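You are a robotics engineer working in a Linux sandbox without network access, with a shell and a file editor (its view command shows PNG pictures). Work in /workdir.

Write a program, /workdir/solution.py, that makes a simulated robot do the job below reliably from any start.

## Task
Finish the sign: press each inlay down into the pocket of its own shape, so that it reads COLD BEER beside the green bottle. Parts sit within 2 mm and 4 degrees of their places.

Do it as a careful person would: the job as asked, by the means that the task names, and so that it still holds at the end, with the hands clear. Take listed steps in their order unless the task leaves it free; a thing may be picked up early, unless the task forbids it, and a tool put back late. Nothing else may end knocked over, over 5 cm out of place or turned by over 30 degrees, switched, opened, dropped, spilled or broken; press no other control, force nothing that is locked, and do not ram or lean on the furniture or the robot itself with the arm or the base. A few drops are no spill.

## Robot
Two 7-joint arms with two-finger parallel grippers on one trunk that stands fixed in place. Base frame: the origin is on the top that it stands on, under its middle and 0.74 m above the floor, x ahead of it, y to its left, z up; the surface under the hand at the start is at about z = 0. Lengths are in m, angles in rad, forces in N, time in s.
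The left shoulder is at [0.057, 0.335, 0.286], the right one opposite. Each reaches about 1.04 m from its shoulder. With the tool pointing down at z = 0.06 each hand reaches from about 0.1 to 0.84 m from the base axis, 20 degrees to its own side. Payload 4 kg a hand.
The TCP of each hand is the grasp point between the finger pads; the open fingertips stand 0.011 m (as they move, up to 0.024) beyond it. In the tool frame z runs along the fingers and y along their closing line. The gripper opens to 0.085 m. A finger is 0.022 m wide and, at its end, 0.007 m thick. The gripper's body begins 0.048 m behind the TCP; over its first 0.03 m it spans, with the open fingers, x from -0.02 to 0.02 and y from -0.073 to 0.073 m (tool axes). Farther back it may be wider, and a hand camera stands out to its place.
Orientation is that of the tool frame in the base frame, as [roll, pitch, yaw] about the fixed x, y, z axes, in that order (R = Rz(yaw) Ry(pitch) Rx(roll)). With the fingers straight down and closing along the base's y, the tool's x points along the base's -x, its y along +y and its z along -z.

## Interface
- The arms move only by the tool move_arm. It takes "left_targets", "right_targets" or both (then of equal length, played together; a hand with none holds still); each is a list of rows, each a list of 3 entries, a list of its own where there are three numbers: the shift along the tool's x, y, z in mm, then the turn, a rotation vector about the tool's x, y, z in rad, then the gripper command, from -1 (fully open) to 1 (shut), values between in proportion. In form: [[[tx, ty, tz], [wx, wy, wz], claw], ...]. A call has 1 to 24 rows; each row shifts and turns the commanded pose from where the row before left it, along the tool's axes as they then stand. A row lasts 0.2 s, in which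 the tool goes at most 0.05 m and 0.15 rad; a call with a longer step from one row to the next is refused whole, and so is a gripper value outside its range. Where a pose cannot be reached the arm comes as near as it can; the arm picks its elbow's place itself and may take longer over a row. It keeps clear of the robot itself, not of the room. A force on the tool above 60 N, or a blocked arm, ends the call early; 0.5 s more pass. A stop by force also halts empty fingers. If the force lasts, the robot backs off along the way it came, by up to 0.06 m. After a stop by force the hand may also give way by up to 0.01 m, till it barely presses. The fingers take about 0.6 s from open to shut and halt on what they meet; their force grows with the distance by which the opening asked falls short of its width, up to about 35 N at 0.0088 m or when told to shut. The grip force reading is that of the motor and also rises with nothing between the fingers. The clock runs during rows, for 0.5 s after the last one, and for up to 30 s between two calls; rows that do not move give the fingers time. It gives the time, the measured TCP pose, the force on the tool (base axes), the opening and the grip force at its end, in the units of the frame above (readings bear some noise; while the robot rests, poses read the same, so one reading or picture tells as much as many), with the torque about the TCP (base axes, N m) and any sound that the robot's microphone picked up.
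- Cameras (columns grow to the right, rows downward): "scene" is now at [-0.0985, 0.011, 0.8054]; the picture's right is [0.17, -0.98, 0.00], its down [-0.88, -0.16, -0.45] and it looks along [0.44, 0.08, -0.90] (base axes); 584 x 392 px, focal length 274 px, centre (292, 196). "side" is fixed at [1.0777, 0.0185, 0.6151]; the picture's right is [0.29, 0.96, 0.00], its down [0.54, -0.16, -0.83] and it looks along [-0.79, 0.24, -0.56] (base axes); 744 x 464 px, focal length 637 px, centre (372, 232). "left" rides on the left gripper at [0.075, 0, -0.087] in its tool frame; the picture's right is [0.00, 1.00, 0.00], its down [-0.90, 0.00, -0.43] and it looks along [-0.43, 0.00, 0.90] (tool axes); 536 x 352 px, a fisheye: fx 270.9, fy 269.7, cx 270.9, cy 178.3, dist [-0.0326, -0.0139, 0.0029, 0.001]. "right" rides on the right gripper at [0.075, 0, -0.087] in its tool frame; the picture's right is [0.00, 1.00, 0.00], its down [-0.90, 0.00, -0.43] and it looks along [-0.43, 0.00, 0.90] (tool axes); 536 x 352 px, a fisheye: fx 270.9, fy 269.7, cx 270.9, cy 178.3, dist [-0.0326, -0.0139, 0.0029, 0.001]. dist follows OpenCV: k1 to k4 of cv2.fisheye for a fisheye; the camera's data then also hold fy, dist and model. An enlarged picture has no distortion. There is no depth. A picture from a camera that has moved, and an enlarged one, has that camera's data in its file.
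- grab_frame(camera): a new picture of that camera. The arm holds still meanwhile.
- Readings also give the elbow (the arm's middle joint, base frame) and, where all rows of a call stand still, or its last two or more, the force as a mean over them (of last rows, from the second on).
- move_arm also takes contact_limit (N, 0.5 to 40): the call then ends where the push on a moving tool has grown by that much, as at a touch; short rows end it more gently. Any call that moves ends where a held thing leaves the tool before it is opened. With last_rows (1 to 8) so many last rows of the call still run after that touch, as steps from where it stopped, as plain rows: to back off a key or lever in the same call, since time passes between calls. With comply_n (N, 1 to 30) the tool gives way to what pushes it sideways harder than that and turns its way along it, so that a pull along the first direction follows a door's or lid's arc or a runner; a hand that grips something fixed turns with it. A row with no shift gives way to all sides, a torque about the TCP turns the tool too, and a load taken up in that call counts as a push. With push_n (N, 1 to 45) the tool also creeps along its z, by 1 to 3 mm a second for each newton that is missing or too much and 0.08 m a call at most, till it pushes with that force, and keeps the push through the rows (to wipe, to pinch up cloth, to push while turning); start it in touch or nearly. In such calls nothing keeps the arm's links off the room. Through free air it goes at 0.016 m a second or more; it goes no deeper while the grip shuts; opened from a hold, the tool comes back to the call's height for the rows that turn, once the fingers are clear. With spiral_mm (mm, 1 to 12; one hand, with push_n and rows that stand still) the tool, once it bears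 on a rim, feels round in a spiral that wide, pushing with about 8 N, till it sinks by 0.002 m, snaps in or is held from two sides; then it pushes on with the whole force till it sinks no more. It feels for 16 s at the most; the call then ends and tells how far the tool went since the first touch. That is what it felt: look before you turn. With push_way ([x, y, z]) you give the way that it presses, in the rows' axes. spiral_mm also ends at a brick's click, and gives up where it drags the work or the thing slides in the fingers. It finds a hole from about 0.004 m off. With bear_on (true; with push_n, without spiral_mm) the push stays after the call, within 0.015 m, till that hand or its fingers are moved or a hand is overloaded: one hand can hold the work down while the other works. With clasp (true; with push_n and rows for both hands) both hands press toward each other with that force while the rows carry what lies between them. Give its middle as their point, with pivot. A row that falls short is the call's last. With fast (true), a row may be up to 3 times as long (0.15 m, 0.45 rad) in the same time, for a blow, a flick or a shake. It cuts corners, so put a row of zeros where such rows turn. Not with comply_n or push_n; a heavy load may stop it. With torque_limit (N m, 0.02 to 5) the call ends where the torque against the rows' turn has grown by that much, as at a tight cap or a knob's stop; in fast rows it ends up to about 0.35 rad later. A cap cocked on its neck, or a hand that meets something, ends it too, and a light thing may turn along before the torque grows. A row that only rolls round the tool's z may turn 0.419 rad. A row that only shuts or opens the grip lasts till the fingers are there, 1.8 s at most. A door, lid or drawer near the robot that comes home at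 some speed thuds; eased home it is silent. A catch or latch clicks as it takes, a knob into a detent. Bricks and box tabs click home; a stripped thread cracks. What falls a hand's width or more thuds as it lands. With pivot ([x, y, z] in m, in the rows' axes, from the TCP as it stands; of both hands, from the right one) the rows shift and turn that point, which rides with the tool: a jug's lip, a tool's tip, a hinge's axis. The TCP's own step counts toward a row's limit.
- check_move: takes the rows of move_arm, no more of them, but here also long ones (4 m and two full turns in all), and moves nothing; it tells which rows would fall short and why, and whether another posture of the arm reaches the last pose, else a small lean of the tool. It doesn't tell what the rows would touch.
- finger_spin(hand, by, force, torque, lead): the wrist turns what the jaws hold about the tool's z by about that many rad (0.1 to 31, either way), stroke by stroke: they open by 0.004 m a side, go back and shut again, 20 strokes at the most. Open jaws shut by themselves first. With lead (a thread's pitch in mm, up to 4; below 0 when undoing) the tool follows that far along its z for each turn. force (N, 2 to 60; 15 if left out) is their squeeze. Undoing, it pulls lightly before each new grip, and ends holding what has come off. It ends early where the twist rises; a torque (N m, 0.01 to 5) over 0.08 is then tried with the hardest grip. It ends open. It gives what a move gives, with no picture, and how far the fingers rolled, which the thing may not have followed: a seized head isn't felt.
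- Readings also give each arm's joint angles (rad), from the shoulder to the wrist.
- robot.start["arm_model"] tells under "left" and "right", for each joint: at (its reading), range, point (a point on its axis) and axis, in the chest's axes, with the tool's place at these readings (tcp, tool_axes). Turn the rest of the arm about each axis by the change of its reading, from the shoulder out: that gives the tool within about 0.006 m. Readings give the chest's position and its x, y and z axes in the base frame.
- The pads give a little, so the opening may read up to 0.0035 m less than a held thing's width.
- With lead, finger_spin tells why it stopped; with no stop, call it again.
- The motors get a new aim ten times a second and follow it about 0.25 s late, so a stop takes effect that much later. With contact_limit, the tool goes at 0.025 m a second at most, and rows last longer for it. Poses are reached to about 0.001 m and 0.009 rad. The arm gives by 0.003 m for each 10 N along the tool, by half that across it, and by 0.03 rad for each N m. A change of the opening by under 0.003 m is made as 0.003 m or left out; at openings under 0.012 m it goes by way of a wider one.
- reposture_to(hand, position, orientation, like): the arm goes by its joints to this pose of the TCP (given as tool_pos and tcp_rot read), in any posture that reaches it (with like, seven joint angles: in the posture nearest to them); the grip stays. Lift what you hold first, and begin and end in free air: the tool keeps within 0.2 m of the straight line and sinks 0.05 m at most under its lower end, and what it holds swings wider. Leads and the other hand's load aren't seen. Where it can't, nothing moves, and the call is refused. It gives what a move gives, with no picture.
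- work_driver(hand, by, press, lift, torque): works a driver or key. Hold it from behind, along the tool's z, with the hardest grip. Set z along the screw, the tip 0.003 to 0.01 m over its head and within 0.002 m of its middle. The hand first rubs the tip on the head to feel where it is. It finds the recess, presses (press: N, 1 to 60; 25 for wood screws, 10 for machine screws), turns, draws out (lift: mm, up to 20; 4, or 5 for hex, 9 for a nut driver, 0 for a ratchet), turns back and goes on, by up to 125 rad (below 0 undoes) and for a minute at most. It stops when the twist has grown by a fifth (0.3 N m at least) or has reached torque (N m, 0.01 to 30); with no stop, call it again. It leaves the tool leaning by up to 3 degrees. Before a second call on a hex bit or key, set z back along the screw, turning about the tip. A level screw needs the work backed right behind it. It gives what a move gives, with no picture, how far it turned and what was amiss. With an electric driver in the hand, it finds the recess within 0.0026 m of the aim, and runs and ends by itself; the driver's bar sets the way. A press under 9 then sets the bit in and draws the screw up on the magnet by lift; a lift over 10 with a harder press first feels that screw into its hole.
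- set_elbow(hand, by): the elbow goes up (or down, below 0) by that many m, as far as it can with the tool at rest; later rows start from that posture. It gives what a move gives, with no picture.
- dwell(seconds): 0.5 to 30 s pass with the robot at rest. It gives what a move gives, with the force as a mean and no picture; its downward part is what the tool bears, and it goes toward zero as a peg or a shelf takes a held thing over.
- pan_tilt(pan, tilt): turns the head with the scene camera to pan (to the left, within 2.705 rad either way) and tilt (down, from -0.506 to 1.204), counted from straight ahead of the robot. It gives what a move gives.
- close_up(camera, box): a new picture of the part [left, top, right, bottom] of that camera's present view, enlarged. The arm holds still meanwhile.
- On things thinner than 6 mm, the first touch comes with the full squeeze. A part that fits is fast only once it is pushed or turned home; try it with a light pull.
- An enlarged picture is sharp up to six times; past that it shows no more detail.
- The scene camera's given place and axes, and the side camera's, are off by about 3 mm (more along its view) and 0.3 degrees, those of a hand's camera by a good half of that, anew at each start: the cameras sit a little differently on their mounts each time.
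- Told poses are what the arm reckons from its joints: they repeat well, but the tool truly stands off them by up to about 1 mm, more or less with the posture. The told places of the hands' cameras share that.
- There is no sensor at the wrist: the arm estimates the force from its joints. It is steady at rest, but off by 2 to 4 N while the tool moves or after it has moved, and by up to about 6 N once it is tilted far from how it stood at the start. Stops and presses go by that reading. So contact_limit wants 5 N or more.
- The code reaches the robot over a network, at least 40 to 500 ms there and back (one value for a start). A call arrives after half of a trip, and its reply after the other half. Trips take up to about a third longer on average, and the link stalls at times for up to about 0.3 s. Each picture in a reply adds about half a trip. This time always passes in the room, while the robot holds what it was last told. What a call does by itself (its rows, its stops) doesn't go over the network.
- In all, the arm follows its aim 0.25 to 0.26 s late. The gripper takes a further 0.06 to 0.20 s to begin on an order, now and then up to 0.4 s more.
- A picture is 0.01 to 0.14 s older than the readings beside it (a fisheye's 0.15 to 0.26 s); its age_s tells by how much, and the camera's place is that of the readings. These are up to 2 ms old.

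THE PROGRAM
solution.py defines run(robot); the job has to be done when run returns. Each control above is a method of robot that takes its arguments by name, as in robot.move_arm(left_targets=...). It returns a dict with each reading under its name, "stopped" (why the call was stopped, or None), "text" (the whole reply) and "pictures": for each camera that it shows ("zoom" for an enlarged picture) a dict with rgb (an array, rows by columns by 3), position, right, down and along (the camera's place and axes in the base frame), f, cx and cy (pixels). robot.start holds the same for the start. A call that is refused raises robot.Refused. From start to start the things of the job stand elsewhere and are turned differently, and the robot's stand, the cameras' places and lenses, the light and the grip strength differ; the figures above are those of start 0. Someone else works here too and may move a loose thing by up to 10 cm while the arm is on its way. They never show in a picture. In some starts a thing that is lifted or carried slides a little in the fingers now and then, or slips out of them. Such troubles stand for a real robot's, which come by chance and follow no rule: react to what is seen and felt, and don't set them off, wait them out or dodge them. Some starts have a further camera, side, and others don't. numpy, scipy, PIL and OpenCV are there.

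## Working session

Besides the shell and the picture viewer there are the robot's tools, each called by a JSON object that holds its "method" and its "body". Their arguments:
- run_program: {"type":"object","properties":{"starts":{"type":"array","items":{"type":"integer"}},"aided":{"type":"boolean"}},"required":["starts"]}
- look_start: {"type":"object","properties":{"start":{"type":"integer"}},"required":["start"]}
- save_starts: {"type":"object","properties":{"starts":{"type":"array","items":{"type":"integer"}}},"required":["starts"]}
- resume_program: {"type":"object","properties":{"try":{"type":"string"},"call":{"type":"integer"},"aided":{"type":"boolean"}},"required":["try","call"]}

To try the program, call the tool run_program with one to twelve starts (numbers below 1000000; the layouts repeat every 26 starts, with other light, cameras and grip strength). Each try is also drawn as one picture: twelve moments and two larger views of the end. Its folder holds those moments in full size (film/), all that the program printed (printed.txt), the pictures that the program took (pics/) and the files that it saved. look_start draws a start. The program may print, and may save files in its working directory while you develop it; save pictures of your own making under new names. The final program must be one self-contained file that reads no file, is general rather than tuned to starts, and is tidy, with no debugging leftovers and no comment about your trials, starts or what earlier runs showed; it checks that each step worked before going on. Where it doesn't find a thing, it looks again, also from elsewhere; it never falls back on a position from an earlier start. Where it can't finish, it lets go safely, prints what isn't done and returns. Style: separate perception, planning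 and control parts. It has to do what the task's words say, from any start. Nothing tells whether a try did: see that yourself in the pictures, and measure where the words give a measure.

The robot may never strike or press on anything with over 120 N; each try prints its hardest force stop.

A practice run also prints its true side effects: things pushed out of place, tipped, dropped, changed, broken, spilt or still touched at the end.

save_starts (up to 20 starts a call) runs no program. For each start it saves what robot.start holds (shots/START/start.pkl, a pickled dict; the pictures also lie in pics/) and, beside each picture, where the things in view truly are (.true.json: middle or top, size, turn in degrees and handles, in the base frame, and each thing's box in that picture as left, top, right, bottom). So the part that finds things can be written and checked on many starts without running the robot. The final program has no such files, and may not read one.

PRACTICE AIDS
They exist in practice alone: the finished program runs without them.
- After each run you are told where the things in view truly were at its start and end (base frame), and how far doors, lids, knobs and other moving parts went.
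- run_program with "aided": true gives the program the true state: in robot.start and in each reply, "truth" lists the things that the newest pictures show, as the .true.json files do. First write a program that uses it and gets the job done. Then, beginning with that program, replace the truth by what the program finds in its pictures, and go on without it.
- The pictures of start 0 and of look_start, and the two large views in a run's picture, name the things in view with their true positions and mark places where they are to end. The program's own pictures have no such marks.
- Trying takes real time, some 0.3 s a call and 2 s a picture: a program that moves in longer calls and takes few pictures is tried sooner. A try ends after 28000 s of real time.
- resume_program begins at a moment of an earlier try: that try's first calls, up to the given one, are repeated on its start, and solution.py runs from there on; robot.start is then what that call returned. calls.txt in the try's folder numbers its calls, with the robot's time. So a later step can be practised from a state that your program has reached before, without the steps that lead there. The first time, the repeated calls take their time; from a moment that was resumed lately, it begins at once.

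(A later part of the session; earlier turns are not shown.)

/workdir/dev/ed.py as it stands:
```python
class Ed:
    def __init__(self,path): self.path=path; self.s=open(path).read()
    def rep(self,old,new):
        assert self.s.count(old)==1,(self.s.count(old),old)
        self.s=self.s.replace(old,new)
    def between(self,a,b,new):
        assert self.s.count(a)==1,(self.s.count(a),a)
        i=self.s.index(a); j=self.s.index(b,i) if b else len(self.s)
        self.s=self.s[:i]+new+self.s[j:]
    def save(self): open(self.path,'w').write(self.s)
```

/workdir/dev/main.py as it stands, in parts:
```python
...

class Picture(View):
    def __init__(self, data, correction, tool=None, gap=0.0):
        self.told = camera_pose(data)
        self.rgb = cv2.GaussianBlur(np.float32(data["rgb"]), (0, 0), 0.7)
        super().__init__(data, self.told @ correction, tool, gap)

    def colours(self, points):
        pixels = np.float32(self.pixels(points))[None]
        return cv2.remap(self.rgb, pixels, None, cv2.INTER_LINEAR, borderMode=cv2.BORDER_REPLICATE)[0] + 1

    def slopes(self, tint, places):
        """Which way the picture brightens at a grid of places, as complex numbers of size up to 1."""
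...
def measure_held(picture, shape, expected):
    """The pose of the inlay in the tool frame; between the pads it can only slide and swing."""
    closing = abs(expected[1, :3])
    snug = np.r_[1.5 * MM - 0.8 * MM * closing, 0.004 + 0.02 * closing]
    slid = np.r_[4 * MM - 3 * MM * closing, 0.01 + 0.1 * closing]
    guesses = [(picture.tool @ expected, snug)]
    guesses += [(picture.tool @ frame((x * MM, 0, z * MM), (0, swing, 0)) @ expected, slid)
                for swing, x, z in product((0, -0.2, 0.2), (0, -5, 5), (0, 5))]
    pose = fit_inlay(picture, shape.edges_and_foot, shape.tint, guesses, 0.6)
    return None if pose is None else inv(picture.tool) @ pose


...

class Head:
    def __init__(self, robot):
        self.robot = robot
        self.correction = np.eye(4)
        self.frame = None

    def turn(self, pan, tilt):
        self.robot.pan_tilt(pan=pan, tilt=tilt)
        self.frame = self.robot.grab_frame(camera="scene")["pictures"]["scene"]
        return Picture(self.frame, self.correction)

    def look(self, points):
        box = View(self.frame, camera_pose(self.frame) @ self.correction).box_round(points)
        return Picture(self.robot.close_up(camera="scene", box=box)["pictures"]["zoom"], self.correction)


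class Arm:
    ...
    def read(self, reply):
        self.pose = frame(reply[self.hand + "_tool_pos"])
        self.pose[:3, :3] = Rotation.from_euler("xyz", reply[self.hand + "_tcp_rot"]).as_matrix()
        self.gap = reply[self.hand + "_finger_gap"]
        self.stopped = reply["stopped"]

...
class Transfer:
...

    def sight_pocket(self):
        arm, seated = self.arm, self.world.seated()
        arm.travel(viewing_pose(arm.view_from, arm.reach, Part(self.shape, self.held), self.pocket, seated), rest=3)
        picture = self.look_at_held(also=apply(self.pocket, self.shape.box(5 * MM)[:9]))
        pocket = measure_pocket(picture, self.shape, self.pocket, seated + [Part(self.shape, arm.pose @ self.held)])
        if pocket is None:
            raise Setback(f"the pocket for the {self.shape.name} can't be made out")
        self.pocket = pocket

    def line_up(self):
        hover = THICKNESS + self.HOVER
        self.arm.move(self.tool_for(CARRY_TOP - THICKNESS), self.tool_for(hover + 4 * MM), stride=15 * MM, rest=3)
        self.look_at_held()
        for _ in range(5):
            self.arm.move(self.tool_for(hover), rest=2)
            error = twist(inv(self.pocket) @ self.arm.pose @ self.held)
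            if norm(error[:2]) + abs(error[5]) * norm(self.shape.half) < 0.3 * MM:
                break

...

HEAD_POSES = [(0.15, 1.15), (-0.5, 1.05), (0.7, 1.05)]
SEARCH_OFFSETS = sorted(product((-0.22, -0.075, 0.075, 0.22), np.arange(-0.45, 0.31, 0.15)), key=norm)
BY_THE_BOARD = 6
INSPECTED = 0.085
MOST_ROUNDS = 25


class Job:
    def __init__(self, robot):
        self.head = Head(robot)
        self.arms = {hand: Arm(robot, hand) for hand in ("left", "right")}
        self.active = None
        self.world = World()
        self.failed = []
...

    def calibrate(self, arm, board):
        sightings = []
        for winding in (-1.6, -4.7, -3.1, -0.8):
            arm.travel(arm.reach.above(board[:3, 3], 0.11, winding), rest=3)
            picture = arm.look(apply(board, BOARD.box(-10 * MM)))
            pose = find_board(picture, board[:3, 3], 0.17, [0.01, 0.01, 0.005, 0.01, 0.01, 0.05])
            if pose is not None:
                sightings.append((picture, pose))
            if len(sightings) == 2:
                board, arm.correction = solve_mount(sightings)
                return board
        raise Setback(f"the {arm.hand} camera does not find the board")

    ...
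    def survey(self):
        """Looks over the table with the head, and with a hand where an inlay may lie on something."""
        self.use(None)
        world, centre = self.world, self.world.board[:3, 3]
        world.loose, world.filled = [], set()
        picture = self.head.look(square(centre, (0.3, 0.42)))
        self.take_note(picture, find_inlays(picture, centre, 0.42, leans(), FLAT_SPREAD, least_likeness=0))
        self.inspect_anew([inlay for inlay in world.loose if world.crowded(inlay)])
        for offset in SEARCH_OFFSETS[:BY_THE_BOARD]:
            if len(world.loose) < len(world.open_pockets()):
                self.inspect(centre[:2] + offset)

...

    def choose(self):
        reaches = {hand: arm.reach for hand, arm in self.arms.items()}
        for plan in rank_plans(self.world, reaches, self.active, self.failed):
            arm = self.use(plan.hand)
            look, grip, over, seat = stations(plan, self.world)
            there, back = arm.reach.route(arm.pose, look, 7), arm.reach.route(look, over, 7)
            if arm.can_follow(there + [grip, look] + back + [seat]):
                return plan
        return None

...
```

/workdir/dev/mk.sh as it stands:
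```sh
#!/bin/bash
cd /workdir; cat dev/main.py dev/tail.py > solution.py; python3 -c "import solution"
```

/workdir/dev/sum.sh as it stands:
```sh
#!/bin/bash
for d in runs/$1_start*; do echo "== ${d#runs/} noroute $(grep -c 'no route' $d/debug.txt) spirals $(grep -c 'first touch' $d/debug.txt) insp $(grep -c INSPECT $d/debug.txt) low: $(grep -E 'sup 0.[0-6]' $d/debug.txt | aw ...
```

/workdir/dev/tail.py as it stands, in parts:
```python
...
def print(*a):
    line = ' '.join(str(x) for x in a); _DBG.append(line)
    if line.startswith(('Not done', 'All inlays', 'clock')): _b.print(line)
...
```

View /workdir/m1.png

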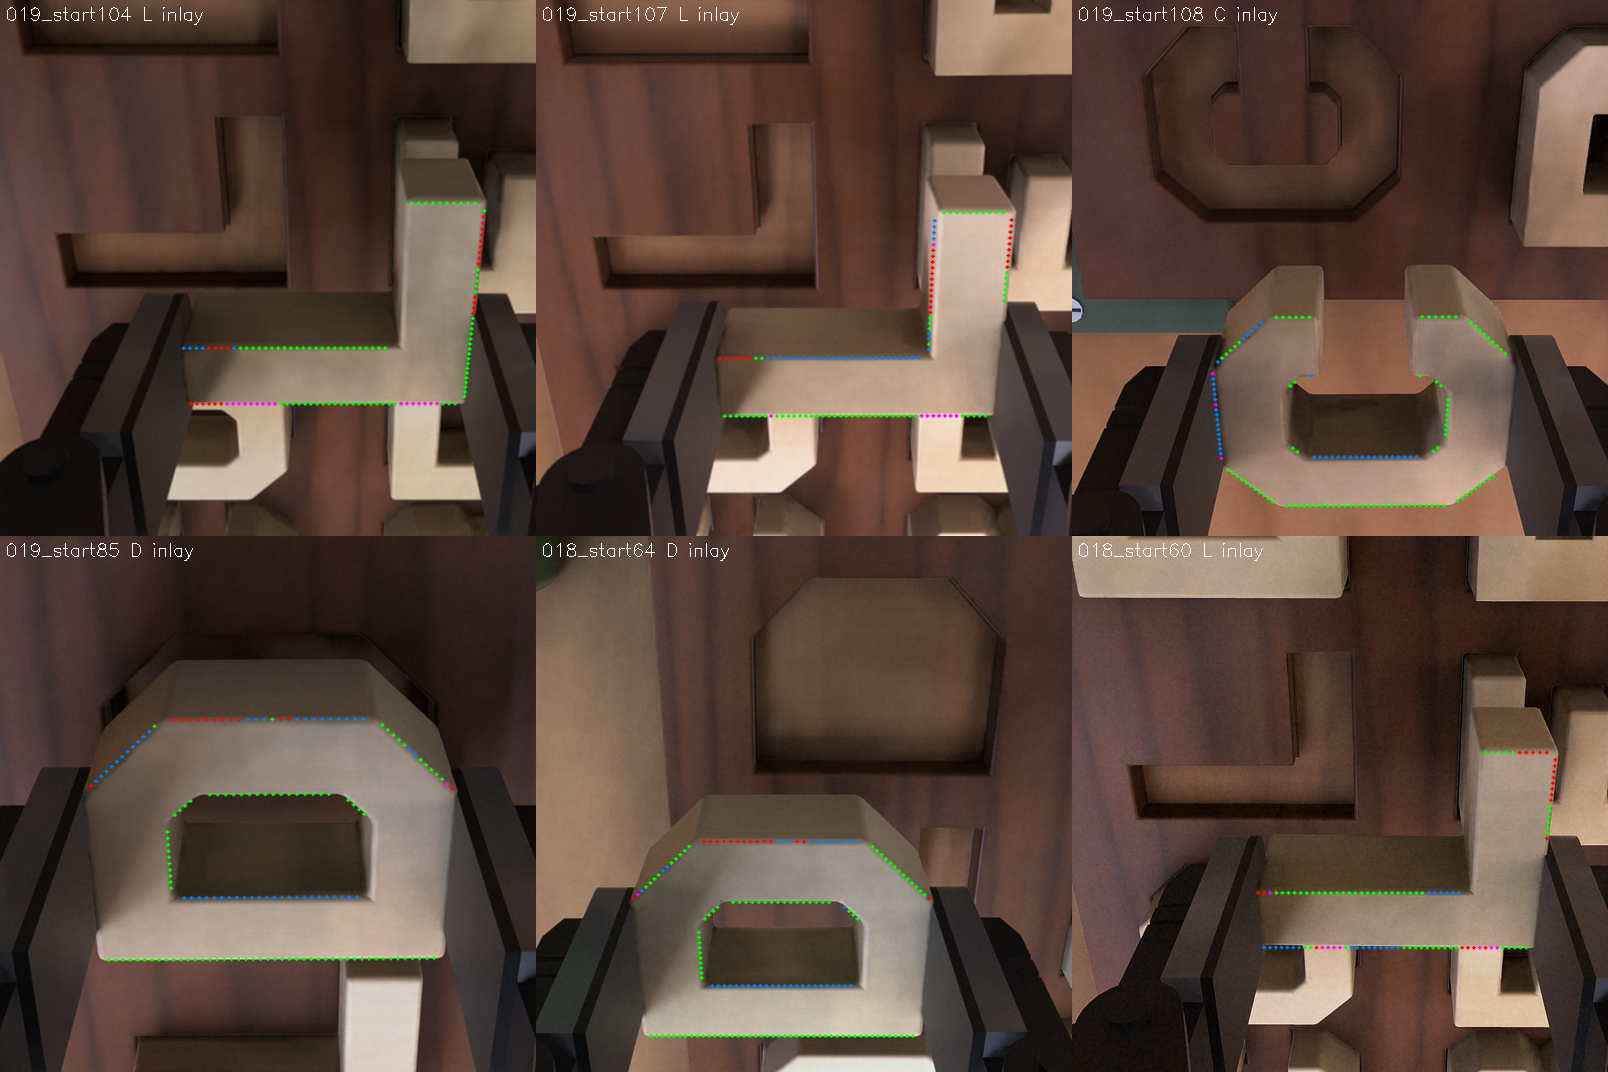

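```bash
cd /workdir/dev && python3 - <<'E'
from ed import Ed
e=Ed('main.py')
e.rep("shape.tint, guesses, 0.6)","shape.tint, guesses, 0.5)")
e.save()
E
cd ..; dev/mk.sh; awk 'length>120' dev/main.py; python3 -m pyflakes dev/main.py 2>&1 | head; python3 - <<'E'
import ast,re,collections
src=open('/workdir/dev/main.py').read(); t=ast.parse(src)
names=[n.name for n in ast.walk(t) if isinstance(n,(ast.FunctionDef,ast.ClassDef))]+[x.id for n in ast.walk(t) if isinstance(n,ast.Assign) for tg in n.targets for x in ast.walk(tg) if isinstance(x,ast.Name)]+[x.attr for n in ast.walk(t) if isinstance(n,ast.Assign) for tg in n.targets for x in ast.walk(tg) if isinstance(x,ast.Attribute)]
print([n for n in set(names) if len(re.findall(r'\b'+n+r'\b',src))<2])
E
```

```text
python3.13: No module named pyflakes
[]
```

{"method": "run_program", "body": {"starts": [109,110,111,112,113,114,115,116,130,131,132,133]}}

```text
start 109: the program ran to its end; ended at 418 s after 230 calls; force stops 0; side effects: none; picture: runs/020_start109/film.png
truly, at the start (base frame, m): letter-c inlay middle [0.502, 0.231, 0.009], turned -65.0 degrees; letter-o inlay middle [0.207, -0.138, 0.009], turned -15.0 degrees; letter-l inlay middle [0.498, 0.318, 0.009], turned 41.0 degrees; letter-d inlay middle [0.424, -0.032, 0.009], turned 35.0 degrees; letter-b inlay middle [0.412, 0.276, 0.009], turned -158.0 degrees; letter-e inlay middle [0.415, 0.119, 0.009], turned 132.0 degrees; letter-e inlay middle [0.43, 0.196, 0.009], turned -31.0 degrees; letter-r inlay middle [0.336, -0.062, 0.009], turned -159.0 degrees; bottle-shaped inlay middle [0.115, 0.213, 0.009], turned -108.0 degrees; sign board middle [0.285, 0.13, 0.009], turned 90.0 degrees
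truly, at the end (base frame, m): letter-c inlay middle [0.249, 0.026, 0.021], turned 90.0 degrees; letter-o inlay middle [0.249, 0.078, 0.021], turned -90.0 degrees; letter-l inlay middle [0.25, 0.13, 0.021], turned 90.0 degrees; letter-d inlay middle [0.249, 0.182, 0.021], turned 90.0 degrees; letter-b inlay middle [0.321, 0.026, 0.021], turned 90.0 degrees; letter-e inlay middle [0.321, 0.131, 0.021], turned 90.0 degrees; letter-e inlay middle [0.321, 0.078, 0.021], turned 90.0 degrees; letter-r inlay middle [0.322, 0.182, 0.021], turned 90.0 degrees; bottle-shaped inlay middle [0.285, 0.237, 0.021], turned 90.0 degrees; handle hoop middle [0.185, -0.448, 0.041], turned 0.0 degrees
All inlays are in their pockets.
clock 418.0 cpu 42

start 110: the program ran to its end; ended at 401 s after 224 calls; force stops 0; side effects: none; picture: runs/020_start110/film.png
truly, at the start (base frame, m): letter-c inlay middle [0.472, 0.215, 0.009], turned -58.0 degrees; letter-o inlay middle [0.113, -0.041, 0.009], turned 38.0 degrees; letter-l inlay middle [0.477, 0.324, 0.009], turned -123.0 degrees; letter-d inlay middle [0.45, -0.037, 0.009], turned -58.0 degrees; letter-b inlay middle [0.37, 0.342, 0.009], turned 46.0 degrees; letter-e inlay middle [0.419, 0.041, 0.009], turned -170.0 degrees; letter-e inlay middle [0.452, 0.111, 0.009], turned 104.0 degrees; letter-r inlay middle [0.26, -0.058, 0.009], turned 89.0 degrees; bottle-shaped inlay middle [0.191, 0.349, 0.009], turned 85.0 degrees; sign board middle [0.285, 0.13, 0.009], turned 90.0 degrees
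truly, at the end (base frame, m): letter-c inlay middle [0.249, 0.025, 0.021], turned 90.0 degrees; letter-o inlay middle [0.25, 0.078, 0.021], turned 90.0 degrees; letter-l inlay middle [0.25, 0.129, 0.021], turned 90.0 degrees; letter-d inlay middle [0.249, 0.182, 0.021], turned 92.0 degrees; letter-b inlay middle [0.322, 0.026, 0.021], turned 90.0 degrees; letter-e inlay middle [0.322, 0.13, 0.021], turned 90.0 degrees; letter-e inlay middle [0.321, 0.078, 0.021], turned 90.0 degrees; letter-r inlay middle [0.321, 0.182, 0.021], turned 90.0 degrees; bottle-shaped inlay middle [0.285, 0.236, 0.021], turned 90.0 degrees; handle hoop middle [0.185, -0.448, 0.041], turned 0.0 degrees
All inlays are in their pockets.
clock 400.4 cpu 35

start 111: the program ran to its end; ended at 356 s after 210 calls; force stops 0; side effects: none; picture: runs/020_start111/film.png
truly, at the start (base frame, m): letter-c inlay middle [0.41, 0.154, 0.009], turned 104.0 degrees; letter-o inlay middle [0.122, 0.06, 0.009], turned -83.0 degrees; letter-l inlay middle [0.449, 0.269, 0.009], turned 137.0 degrees; letter-d inlay middle [0.338, -0.143, 0.009], turned 166.0 degrees; letter-b inlay middle [0.37, 0.347, 0.009], turned -124.0 degrees; letter-e inlay middle [0.302, -0.065, 0.009], turned -176.0 degrees; letter-e inlay middle [0.484, 0.18, 0.009], turned 136.0 degrees; letter-r inlay middle [0.175, -0.156, 0.009], turned 74.0 degrees; bottle-shaped inlay middle [0.236, 0.326, 0.009], turned 105.0 degrees; sign board middle [0.285, 0.13, 0.009], turned 90.0 degrees
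truly, at the end (base frame, m): letter-c inlay middle [0.249, 0.027, 0.021], turned 90.0 degrees; letter-o inlay middle [0.249, 0.079, 0.021], turned -90.0 degrees; letter-l inlay middle [0.249, 0.13, 0.021], turned 90.0 degrees; letter-d inlay middle [0.249, 0.183, 0.021], turned 90.0 degrees; letter-b inlay middle [0.321, 0.026, 0.021], turned 90.0 degrees; letter-e inlay middle [0.321, 0.078, 0.021], turned 90.0 degrees; letter-e inlay middle [0.321, 0.13, 0.021], turned 90.0 degrees; letter-r inlay middle [0.322, 0.182, 0.021], turned 90.0 degrees; bottle-shaped inlay middle [0.286, 0.236, 0.021], turned 90.0 degrees; handle hoop middle [0.185, -0.448, 0.041], turned 0.0 degrees
All inlays are in their pockets.
clock 355.8 cpu 37

start 112: the program ran to its end; ended at 393 s after 230 calls; force stops 0; side effects: none; picture: runs/020_start112/film.png
truly, at the start (base frame, m): letter-c inlay middle [0.486, 0.219, 0.009], turned -75.0 degrees; letter-o inlay middle [0.197, -0.079, 0.009], turned -75.0 degrees; letter-l inlay middle [0.489, 0.34, 0.009], turned 26.0 degrees; letter-d inlay middle [0.464, -0.15, 0.009], turned -58.0 degrees; letter-b inlay middle [0.405, 0.273, 0.009], turned -7.0 degrees; letter-e inlay middle [0.429, -0.013, 0.009], turned -90.0 degrees; letter-e inlay middle [0.423, 0.077, 0.009], turned 35.0 degrees; letter-r inlay middle [0.332, -0.131, 0.009], turned 9.0 degrees; bottle-shaped inlay middle [0.104, 0.196, 0.009], turned 91.0 degrees; sign board middle [0.285, 0.13, 0.009], turned 90.0 degrees
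truly, at the end (base frame, m): letter-c inlay middle [0.25, 0.025, 0.021], turned 90.0 degrees; letter-o inlay middle [0.249, 0.077, 0.021], turned -90.0 degrees; letter-l inlay middle [0.25, 0.129, 0.021], turned 90.0 degrees; letter-d inlay middle [0.25, 0.182, 0.021], turned 90.0 degrees; letter-b inlay middle [0.321, 0.026, 0.021], turned 90.0 degrees; letter-e inlay middle [0.322, 0.129, 0.021], turned 90.0 degrees; letter-e inlay middle [0.321, 0.078, 0.021], turned 90.0 degrees; letter-r inlay middle [0.322, 0.181, 0.021], turned 90.0 degrees; bottle-shaped inlay middle [0.285, 0.235, 0.021], turned 90.0 degrees; handle hoop middle [0.185, -0.448, 0.041], turned 0.0 degrees
All inlays are in their pockets.
clock 393.0 cpu 40

start 113: the program ran to its end; ended at 348 s after 211 calls; force stops 0; side effects: none; picture: runs/020_start113/film.png
truly, at the start (base frame, m): letter-c inlay middle [0.467, 0.251, 0.009], turned 71.0 degrees; letter-o inlay middle [0.125, -0.1, 0.009], turned 51.0 degrees; letter-l inlay middle [0.458, 0.36, 0.009], turned 97.0 degrees; letter-d inlay middle [0.476, -0.128, 0.009], turned -145.0 degrees; letter-b inlay middle [0.362, 0.347, 0.009], turned -62.0 degrees; letter-e inlay middle [0.478, 0.028, 0.009], turned 157.0 degrees; letter-e inlay middle [0.421, 0.164, 0.009], turned -51.0 degrees; letter-r inlay middle [0.361, -0.102, 0.009], turned -20.0 degrees; bottle-shaped inlay middle [0.24, 0.32, 0.009], turned 99.0 degrees; sign board middle [0.285, 0.13, 0.009], turned 90.0 degrees
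truly, at the end (base frame, m): letter-c inlay middle [0.249, 0.027, 0.021], turned 90.0 degrees; letter-o inlay middle [0.249, 0.078, 0.021], turned 90.0 degrees; letter-l inlay middle [0.249, 0.13, 0.021], turned 90.0 degrees; letter-d inlay middle [0.249, 0.182, 0.021], turned 90.0 degrees; letter-b inlay middle [0.32, 0.026, 0.021], turned 90.0 degrees; letter-e inlay middle [0.321, 0.13, 0.021], turned 90.0 degrees; letter-e inlay middle [0.321, 0.078, 0.021], turned 90.0 degrees; letter-r inlay middle [0.321, 0.183, 0.021], turned 90.0 degrees; bottle-shaped inlay middle [0.285, 0.236, 0.021], turned 90.0 degrees; handle hoop middle [0.185, -0.448, 0.041], turned 0.0 degrees
All inlays are in their pockets.
clock 347.3 cpu 29

start 114: the program ran to its end; ended at 384 s after 210 calls; force stops 0; side effects: none; picture: runs/020_start114/film.png
truly, at the start (base frame, m): letter-c inlay middle [0.423, 0.25, 0.009], turned -130.0 degrees; letter-o inlay middle [0.146, 0.047, 0.009], turned 43.0 degrees; letter-l inlay middle [0.44, 0.352, 0.009], turned -152.0 degrees; letter-d inlay middle [0.48, -0.087, 0.009], turned 149.0 degrees; letter-b inlay middle [0.319, 0.346, 0.009], turned -178.0 degrees; letter-e inlay middle [0.416, 0.106, 0.009], turned 84.0 degrees; letter-e inlay middle [0.41, -0.043, 0.009], turned 90.0 degrees; letter-r inlay middle [0.305, -0.11, 0.009], turned 170.0 degrees; bottle-shaped inlay middle [0.218, 0.361, 0.009], turned 46.0 degrees; sign board middle [0.285, 0.13, 0.009], turned 90.0 degrees
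truly, at the end (base frame, m): letter-c inlay middle [0.249, 0.026, 0.021], turned 90.0 degrees; letter-o inlay middle [0.249, 0.078, 0.021], turned 90.0 degrees; letter-l inlay middle [0.249, 0.13, 0.021], turned 90.0 degrees; letter-d inlay middle [0.249, 0.182, 0.021], turned 90.0 degrees; letter-b inlay middle [0.321, 0.026, 0.021], turned 90.0 degrees; letter-e inlay middle [0.321, 0.13, 0.021], turned 90.0 degrees; letter-e inlay middle [0.321, 0.078, 0.021], turned 90.0 degrees; letter-r inlay middle [0.321, 0.182, 0.021], turned 90.0 degrees; bottle-shaped inlay middle [0.285, 0.236, 0.021], turned 90.0 degrees; handle hoop middle [0.185, -0.448, 0.041], turned 0.0 degrees
All inlays are in their pockets.
clock 383.4 cpu 40

start 115: the program ran to its end; ended at 351 s after 204 calls; force stops 0; side effects: none; picture: runs/020_start115/film.png
truly, at the start (base frame, m): letter-c inlay middle [0.51, 0.197, 0.009], turned -138.0 degrees; letter-o inlay middle [0.308, -0.132, 0.009], turned 67.0 degrees; letter-l inlay middle [0.431, 0.346, 0.009], turned 139.0 degrees; letter-d inlay middle [0.448, -0.157, 0.009], turned 155.0 degrees; letter-b inlay middle [0.426, 0.269, 0.009], turned 57.0 degrees; letter-e inlay middle [0.468, 0.035, 0.009], turned 113.0 degrees; letter-e inlay middle [0.469, 0.115, 0.009], turned -24.0 degrees; letter-r inlay middle [0.401, -0.066, 0.009], turned 14.0 degrees; bottle-shaped inlay middle [0.251, 0.349, 0.009], turned 90.0 degrees; sign board middle [0.285, 0.13, 0.009], turned 90.0 degrees
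truly, at the end (base frame, m): letter-c inlay middle [0.25, 0.026, 0.021], turned 90.0 degrees; letter-o inlay middle [0.249, 0.078, 0.021], turned 90.0 degrees; letter-l inlay middle [0.249, 0.13, 0.021], turned 90.0 degrees; letter-d inlay middle [0.25, 0.182, 0.021], turned 90.0 degrees; letter-b inlay middle [0.321, 0.026, 0.021], turned 90.0 degrees; letter-e inlay middle [0.321, 0.078, 0.021], turned 90.0 degrees; letter-e inlay middle [0.321, 0.13, 0.021], turned 90.0 degrees; letter-r inlay middle [0.322, 0.182, 0.021], turned 90.0 degrees; bottle-shaped inlay middle [0.286, 0.237, 0.021], turned 90.0 degrees; handle hoop middle [0.185, -0.448, 0.041], turned 0.0 degrees
All inlays are in their pockets.
clock 350.7 cpu 30

start 116: the program ran to its end; ended at 404 s after 210 calls; force stops 0; side effects: none; picture: runs/020_start116/film.png
truly, at the start (base frame, m): letter-c inlay middle [0.434, 0.178, 0.009], turned 32.0 degrees; letter-o inlay middle [0.191, -0.067, 0.009], turned 67.0 degrees; letter-l inlay middle [0.497, 0.354, 0.009], turned -148.0 degrees; letter-d inlay middle [0.426, -0.016, 0.009], turned -8.0 degrees; letter-b inlay middle [0.308, 0.341, 0.009], turned 176.0 degrees; letter-e inlay middle [0.504, -0.041, 0.009], turned 20.0 degrees; letter-e inlay middle [0.45, 0.071, 0.009], turned -15.0 degrees; letter-r inlay middle [0.335, -0.18, 0.009], turned -42.0 degrees; bottle-shaped inlay middle [0.17, 0.258, 0.009], turned -3.0 degrees; sign board middle [0.285, 0.13, 0.009], turned 90.0 degrees
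truly, at the end (base frame, m): letter-c inlay middle [0.249, 0.025, 0.021], turned 90.0 degrees; letter-o inlay middle [0.249, 0.078, 0.021], turned 90.0 degrees; letter-l inlay middle [0.249, 0.129, 0.021], turned 90.0 degrees; letter-d inlay middle [0.249, 0.182, 0.021], turned 90.0 degrees; letter-b inlay middle [0.321, 0.025, 0.021], turned 90.0 degrees; letter-e inlay middle [0.321, 0.078, 0.021], turned 90.0 degrees; letter-e inlay middle [0.321, 0.13, 0.021], turned 90.0 degrees; letter-r inlay middle [0.321, 0.181, 0.021], turned 90.0 degrees; bottle-shaped inlay middle [0.285, 0.236, 0.021], turned 90.0 degrees; handle hoop middle [0.185, -0.448, 0.041], turned 0.0 degrees
All inlays are in their pockets.
clock 403.3 cpu 38

start 130: the program ran to its end; ended at 378 s after 208 calls; force stops 0; side effects: none; picture: runs/020_start130/film.png
truly, at the start (base frame, m): letter-c inlay middle [0.441, 0.232, 0.009], turned 100.0 degrees; letter-o inlay middle [0.13, -0.121, 0.009], turned -149.0 degrees; letter-l inlay middle [0.52, 0.311, 0.009], turned 1.0 degrees; letter-d inlay middle [0.471, -0.124, 0.009], turned -55.0 degrees; letter-b inlay middle [0.442, 0.315, 0.009], turned -107.0 degrees; letter-e inlay middle [0.451, 0.066, 0.009], turned -164.0 degrees; letter-e inlay middle [0.434, 0.15, 0.009], turned 101.0 degrees; letter-r inlay middle [0.319, -0.094, 0.009], turned -93.0 degrees; bottle-shaped inlay middle [0.259, 0.317, 0.009], turned -91.0 degrees; sign board middle [0.285, 0.13, 0.009], turned 90.0 degrees
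truly, at the end (base frame, m): letter-c inlay middle [0.249, 0.026, 0.021], turned 90.0 degrees; letter-o inlay middle [0.249, 0.078, 0.021], turned -90.0 degrees; letter-l inlay middle [0.249, 0.129, 0.021], turned 90.0 degrees; letter-d inlay middle [0.249, 0.182, 0.021], turned 89.0 degrees; letter-b inlay middle [0.321, 0.026, 0.021], turned 90.0 degrees; letter-e inlay middle [0.321, 0.13, 0.021], turned 90.0 degrees; letter-e inlay middle [0.321, 0.078, 0.021], turned 90.0 degrees; letter-r inlay middle [0.321, 0.182, 0.021], turned 90.0 degrees; bottle-shaped inlay middle [0.285, 0.236, 0.021], turned 90.0 degrees; handle hoop middle [0.185, -0.448, 0.041], turned 0.0 degrees
All inlays are in their pockets.
clock 377.6 cpu 33

start 131: the program ran to its end; ended at 339 s after 207 calls; force stops 0; side effects: none; picture: runs/020_start131/film.png
truly, at the start (base frame, m): letter-c inlay middle [0.455, 0.226, 0.009], turned 136.0 degrees; letter-o inlay middle [0.131, -0.109, 0.009], turned 78.0 degrees; letter-l inlay middle [0.388, 0.31, 0.009], turned 97.0 degrees; letter-d inlay middle [0.412, -0.048, 0.009], turned -128.0 degrees; letter-b inlay middle [0.271, 0.353, 0.009], turned -30.0 degrees; letter-e inlay middle [0.487, -0.019, 0.009], turned 161.0 degrees; letter-e inlay middle [0.433, 0.131, 0.009], turned -161.0 degrees; letter-r inlay middle [0.393, -0.199, 0.009], turned 12.0 degrees; bottle-shaped inlay middle [0.117, 0.216, 0.009], turned 52.0 degrees; sign board middle [0.285, 0.13, 0.009], turned 90.0 degrees
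truly, at the end (base frame, m): letter-c inlay middle [0.249, 0.026, 0.021], turned 90.0 degrees; letter-o inlay middle [0.249, 0.078, 0.021], turned 92.0 degrees; letter-l inlay middle [0.249, 0.13, 0.021], turned 90.0 degrees; letter-d inlay middle [0.249, 0.183, 0.021], turned 90.0 degrees; letter-b inlay middle [0.321, 0.026, 0.021], turned 90.0 degrees; letter-e inlay middle [0.321, 0.078, 0.021], turned 90.0 degrees; letter-e inlay middle [0.321, 0.13, 0.021], turned 90.0 degrees; letter-r inlay middle [0.321, 0.182, 0.021], turned 90.0 degrees; bottle-shaped inlay middle [0.285, 0.237, 0.021], turned 90.0 degrees; handle hoop middle [0.185, -0.448, 0.041], turned 0.0 degrees
All inlays are in their pockets.
clock 339.4 cpu 36

start 132: the program ran to its end; ended at 373 s after 221 calls; force stops 0; side effects: none; picture: runs/020_start132/film.png
truly, at the start (base frame, m): letter-c inlay middle [0.443, 0.191, 0.009], turned -107.0 degrees; letter-o inlay middle [0.262, -0.132, 0.009], turned 15.0 degrees; letter-l inlay middle [0.466, 0.3, 0.009], turned -110.0 degrees; letter-d inlay middle [0.427, 0.033, 0.009], turned -167.0 degrees; letter-b inlay middle [0.337, 0.327, 0.009], turned 160.0 degrees; letter-e inlay middle [0.504, 0.056, 0.009], turned 11.0 degrees; letter-e inlay middle [0.424, 0.116, 0.009], turned 117.0 degrees; letter-r inlay middle [0.425, -0.06, 0.009], turned -59.0 degrees; bottle-shaped inlay middle [0.156, 0.283, 0.009], turned 164.0 degrees; sign board middle [0.285, 0.13, 0.009], turned 90.0 degrees
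truly, at the end (base frame, m): letter-c inlay middle [0.249, 0.026, 0.021], turned 90.0 degrees; letter-o inlay middle [0.249, 0.078, 0.021], turned 90.0 degrees; letter-l inlay middle [0.249, 0.13, 0.021], turned 90.0 degrees; letter-d inlay middle [0.249, 0.183, 0.021], turned 90.0 degrees; letter-b inlay middle [0.321, 0.026, 0.021], turned 91.0 degrees; letter-e inlay middle [0.321, 0.13, 0.021], turned 90.0 degrees; letter-e inlay middle [0.321, 0.078, 0.021], turned 90.0 degrees; letter-r inlay middle [0.321, 0.182, 0.021], turned 90.0 degrees; bottle-shaped inlay middle [0.285, 0.237, 0.021], turned 90.0 degrees; handle hoop middle [0.185, -0.448, 0.041], turned 0.0 degrees
All inlays are in their pockets.
clock 372.9 cpu 29

start 133: the program ran to its end; ended at 357 s after 205 calls; force stops 0; side effects: none; picture: runs/020_start133/film.png
truly, at the start (base frame, m): letter-c inlay middle [0.5, 0.126, 0.009], turned -158.0 degrees; letter-o inlay middle [0.149, 0.011, 0.009], turned -99.0 degrees; letter-l inlay middle [0.426, 0.295, 0.009], turned 15.0 degrees; letter-d inlay middle [0.464, -0.138, 0.009], turned -6.0 degrees; letter-b inlay middle [0.355, 0.324, 0.009], turned -120.0 degrees; letter-e inlay middle [0.44, -0.03, 0.009], turned -55.0 degrees; letter-e inlay middle [0.422, 0.111, 0.009], turned -156.0 degrees; letter-r inlay middle [0.357, -0.149, 0.009], turned -161.0 degrees; bottle-shaped inlay middle [0.06, 0.212, 0.009], turned -122.0 degrees; sign board middle [0.285, 0.13, 0.009], turned 90.0 degrees
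truly, at the end (base frame, m): letter-c inlay middle [0.249, 0.026, 0.021], turned 90.0 degrees; letter-o inlay middle [0.25, 0.078, 0.021], turned -90.0 degrees; letter-l inlay middle [0.25, 0.131, 0.021], turned 90.0 degrees; letter-d inlay middle [0.25, 0.183, 0.021], turned 90.0 degrees; letter-b inlay middle [0.321, 0.026, 0.021], turned 90.0 degrees; letter-e inlay middle [0.321, 0.13, 0.021], turned 90.0 degrees; letter-e inlay middle [0.321, 0.078, 0.021], turned 90.0 degrees; letter-r inlay middle [0.321, 0.182, 0.021], turned 90.0 degrees; bottle-shaped inlay middle [0.285, 0.237, 0.021], turned 90.0 degrees; handle hoop middle [0.185, -0.448, 0.041], turned 0.0 degrees
All inlays are in their pockets.
clock 356.5 cpu 34
```

```bash
cd /workdir; dev/sum.sh 020
```

```text
== 020_start109 noroute 1 spirals 0 insp 0 low: 
      1 the E is not in the fingers
      1 the left arm did not arrive (stopped in row 6 (left hand): the held thing left the tool; the commanded pose is now the m
== 020_start110 noroute 0 spirals 1 insp 0 low: 
      1 the R is not in the fingers
== 020_start111 noroute 3 spirals 0 insp 0 low: fit C 0.68#41; 
      1 the R is not where it was seen
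== 020_start112 noroute 0 spirals 1 insp 0 low: 
      1 the E is not where it was seen
      1 the left arm did not arrive (stopped in row 3 (left hand): the held thing left the tool; the commanded pose is now the m
== 020_start113 noroute 0 spirals 0 insp 0 low: 
== 020_start114 noroute 0 spirals 0 insp 0 low: 
      1 the E is not in the fingers
== 020_start115 noroute 0 spirals 1 insp 0 low: 
== 020_start116 noroute 0 spirals 0 insp 0 low: 
      1 the left arm did not arrive (stopped in row 1 (left hand): the force on the tool changed by as much as was asked; the co
== 020_start130 noroute 0 spirals 0 insp 0 low: 
== 020_start131 noroute 0 spirals 1 insp 1 low: 
== 020_start132 noroute 12 spirals 1 insp 0 low: 
== 020_start133 noroute 8 spirals 1 insp 0 low: fit L 0.69#45; 
```

```bash
cd /workdir; grep -B4 -A10 "did not arrive" runs/020_start116/debug.txt | cut -c1-240; echo; grep -A9 "PLAN.*'D'" runs/020_start110/debug.txt | cut -c1-200;  grep -A9 "PLAN.*'O'" runs/020_start131/debug.txt | cut -c1-200
```

```text
   press 20 [-0.  -0.8  8.8 -0.5 -1.   0.5] F [-2.6, 1.1, 1.6] gap 0.0479
   fit E [ 0.3 -0.5  0.2  1.4 -6.5  0. ] sup 0.97 #16
PLAN t=124 left ('R', 0, 3.141592653589793) cost 0.0 at [ 335. -182.   18.] tilt 0.00 room 11.5
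   fit R [-0.   0.  -0.  -0.5  0.2  0. ] sup 1.00 #18
the left arm did not arrive (stopped in row 1 (left hand): the force on the tool changed by as much as was asked; the commanded pose now lies on the row's line, as far along as the tool got)
   found #19 [('E', 328, 131, 19, 89, 0.01), ('E', 328, 79, 19, 90, 0.01), ('D', 427, -18, 18, -7, 0.0), ('B', 308, 342, 18, 176, 0.0), ('R', 382, -153, 18, -30, 0.0), ('O', 191, -69, 18, 67, 0.0), ('bottle', 170, 258, 18, -3, 0.0), ('C', 4
PLAN t=144 right ('D', 0, 3.141592653589793) cost 0.0 at [427. -18.  18.] tilt 0.00 room 11.5
   fit D [-0.  -0.  -0.   0.   0.1 -0. ] sup 0.94 #21
   fit D [-0.1 -0.1  0.5  0.8  8.6  1.7] sup 0.77 #22
   pocket D [ 0.6  0.2 -0.1  0.3  0.1  2.3] sup 0.99 #23
   fit D [-0.  -0.2  0.2  0.1  0.8  0.9] sup 0.78 #24
   lined [ 0.   0.3 19.9 -0.9  0.2 -1.2] held [ 0.1  0.3 -0.2  1.  -9.4 -2.6]
   press 10 [-0.2  0.2 12.2  0.1  2.2 -1.2] F [0.1, 0.4, 0.5] gap 0.0479
   press 20 [ 0.1  0.3 10.7 -0.9  0.2 -1.2] F [-0.6, 0.8, -0.7] gap 0.0479
   fit D [-0.1  0.4 -0.1 -0.4  8.   2.3] sup 1.00 #25

PLAN t=316 right ('D', 0, 3.141592653589793) cost 0.0 at [450. -35.  17.] tilt 0.00 room 11.5
   fit D [-0. -0. -0.  0.  0. -0.] sup 0.99 #51
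   fit D [ 0.1 -0.1  0.1  1.3 -2.3  0.3] sup 0.81 #52
   pocket D [ 0.1  0.4 -0.3 -0.   0.3  1.3] sup 0.86 #53
   fit D [-0.1 -0.1 -0.1 -0.1  5.2 -0.3] sup 0.81 #54
   lined [ 0.7 -0.6 20.  -0.4  1.5 -1.9] held [-0.2  0.3 -0.7  1.2 -3.8 -0.1]
   press 10 [ 0.5 -0.3 16.5 -0.4  1.5 -1.9] F [-2.1, -0.5, -0.3] gap 0.048
   !! 358.4 ['the right tool went since the first touch: [0.0004, -0.0003, -0.0041]', 'stopped in row 4 (right hand): it sank and bears again, or is held from two sides; the commanded pose is now the 
   press 20 [ 0.1 -0.2 12.1 -1.4  3.5 33.1] F [-1.3, -0.3, -1.3] gap 0.048
   fit D [ 0.  -0.1  0.1 -0.4  0.7 27.3] sup 1.00 #55
PLAN t=138 left ('O', 0, 0) cost 0.0 at [ 134. -106.   17.] tilt 0.00 room 11.5
   fit O [ 0. -0. -0.  0. -0.  0.] sup 1.00 #25
   fit O [-0.  -0.2  0.5 -1.1 -1.9  1.3] sup 0.91 #26
   pocket O [ 0.2 -0.2  0.1 -0.4  1.1  1.5] sup 0.96 #27
   fit O [ 0.3 -0.3 -0.  -0.7 -2.   0.5] sup 0.93 #28
   lined [ 0.2 -0.1 19.7  9.2 -5.   4.8] held [ 0.2 -0.5 -0.5  1.8 -5.9 -1.8]
   press 10 [-0.1 -0.2 16.1  9.2 -5.   3.8] F [-0.4, 0.7, -1.1] gap 0.048
   !! 177.6 ['the left tool went since the first touch: [-0.0012, 0.0014, 0.0]']
   press 20 [ 1.7  0.6 10.2 -7.2  6.9 36.9] F [-0.8, 0.8, 0.5] gap 0.048
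   fit O [ 0.9  0.9  0.1  1.2 -2.7 31.1] sup 0.99 #29
```

```bash
cd /workdir/dev && python3 - <<'E'
from ed import Ed
e=Ed('main.py')
e.rep('''HEAD_POSES = [(0.15, 1.15), (-0.5, 1.05), (0.7, 1.05)]
SEARCH_OFFSETS = sorted(product((-0.22, -0.075, 0.075, 0.22), np.arange(-0.45, 0.31, 0.15)), key=norm)
BY_THE_BOARD = 6
INSPECTED = 0.085
MOST_ROUNDS = 25


class Job:
''','''HEAD_POSES = [(0.15, 1.15), (-0.5, 1.05), (0.7, 1.05)]
MOST_ROUNDS = 25

# The hands search the table in square tiles, counted from the board outward.
TILE_HALF = 0.085
TILE_OFFSETS = sorted(product((-0.22, -0.075, 0.075, 0.22), np.arange(-0.45, 0.31, 0.15)), key=norm)
BOARD_TILE_OFFSETS = TILE_OFFSETS[:6]


class Job:
    """Works in rounds: looks over the table, places what it found, and looks again after any setback."""

''')
e.s=e.s.replace('SEARCH_OFFSETS[:BY_THE_BOARD]','BOARD_TILE_OFFSETS').replace('SEARCH_OFFSETS','TILE_OFFSETS').replace('INSPECTED','TILE_HALF')
e.rep('''class Head:
''','''class Head:
    """The scene camera on its pan and tilt joints."""

''')
e.rep('''class Picture(View):
''','''class Picture(View):
    """A view with its pixels; the correction is the error of the camera's told pose."""

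''')
e.rep('''    def choose(self):
''','''    def choose(self):
        """The easiest plan that its arm can follow, or None."""
''')
e.rep('''    def calibrate(self, arm, board):
''','''    def calibrate(self, arm, board):
        """Looks at the board from two sides to correct the hand's camera; returns the board's pose."""
''')
e.rep('''    def sight_pocket(self):
''','''    def sight_pocket(self):
        """Measures the pocket and the held inlay in one picture."""
''')
e.rep('''    def line_up(self):
''','''    def line_up(self):
        """Brings the inlay just over its pocket, after another look at how it sits in the fingers."""
''')
e.save()
E
cd ..; cp dev/main.py solution.py; awk 'length>120' solution.py; python3 -c "import solution"; grep -n -i -E "open\(|pickle|truth|debug|trial|start [0-9]|#" solution.py | grep -v "====" ; wc -l solution.py; md5sum solution.py
```

```text
102:# Outer ring first, then the holes; in mm from the lower left corner.
122:# Where flat sides face each other, best first: middle (x, y), closing axis and width, in mm.
401:        def misses(trial):
402:            return np.sum((picture.pixels(apply(trial, local)) - found) * across, axis=1) * pixel
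499:    def dip(trial):
500:        brightness = picture.colours(apply(trial, across)) @ SHAPES["C"].tint
994:# The hands search the table in square tiles, counted from the board outward.
1154 solution.py
cac39ec840ce7cfba21d37aa69c6065d  solution.py
```

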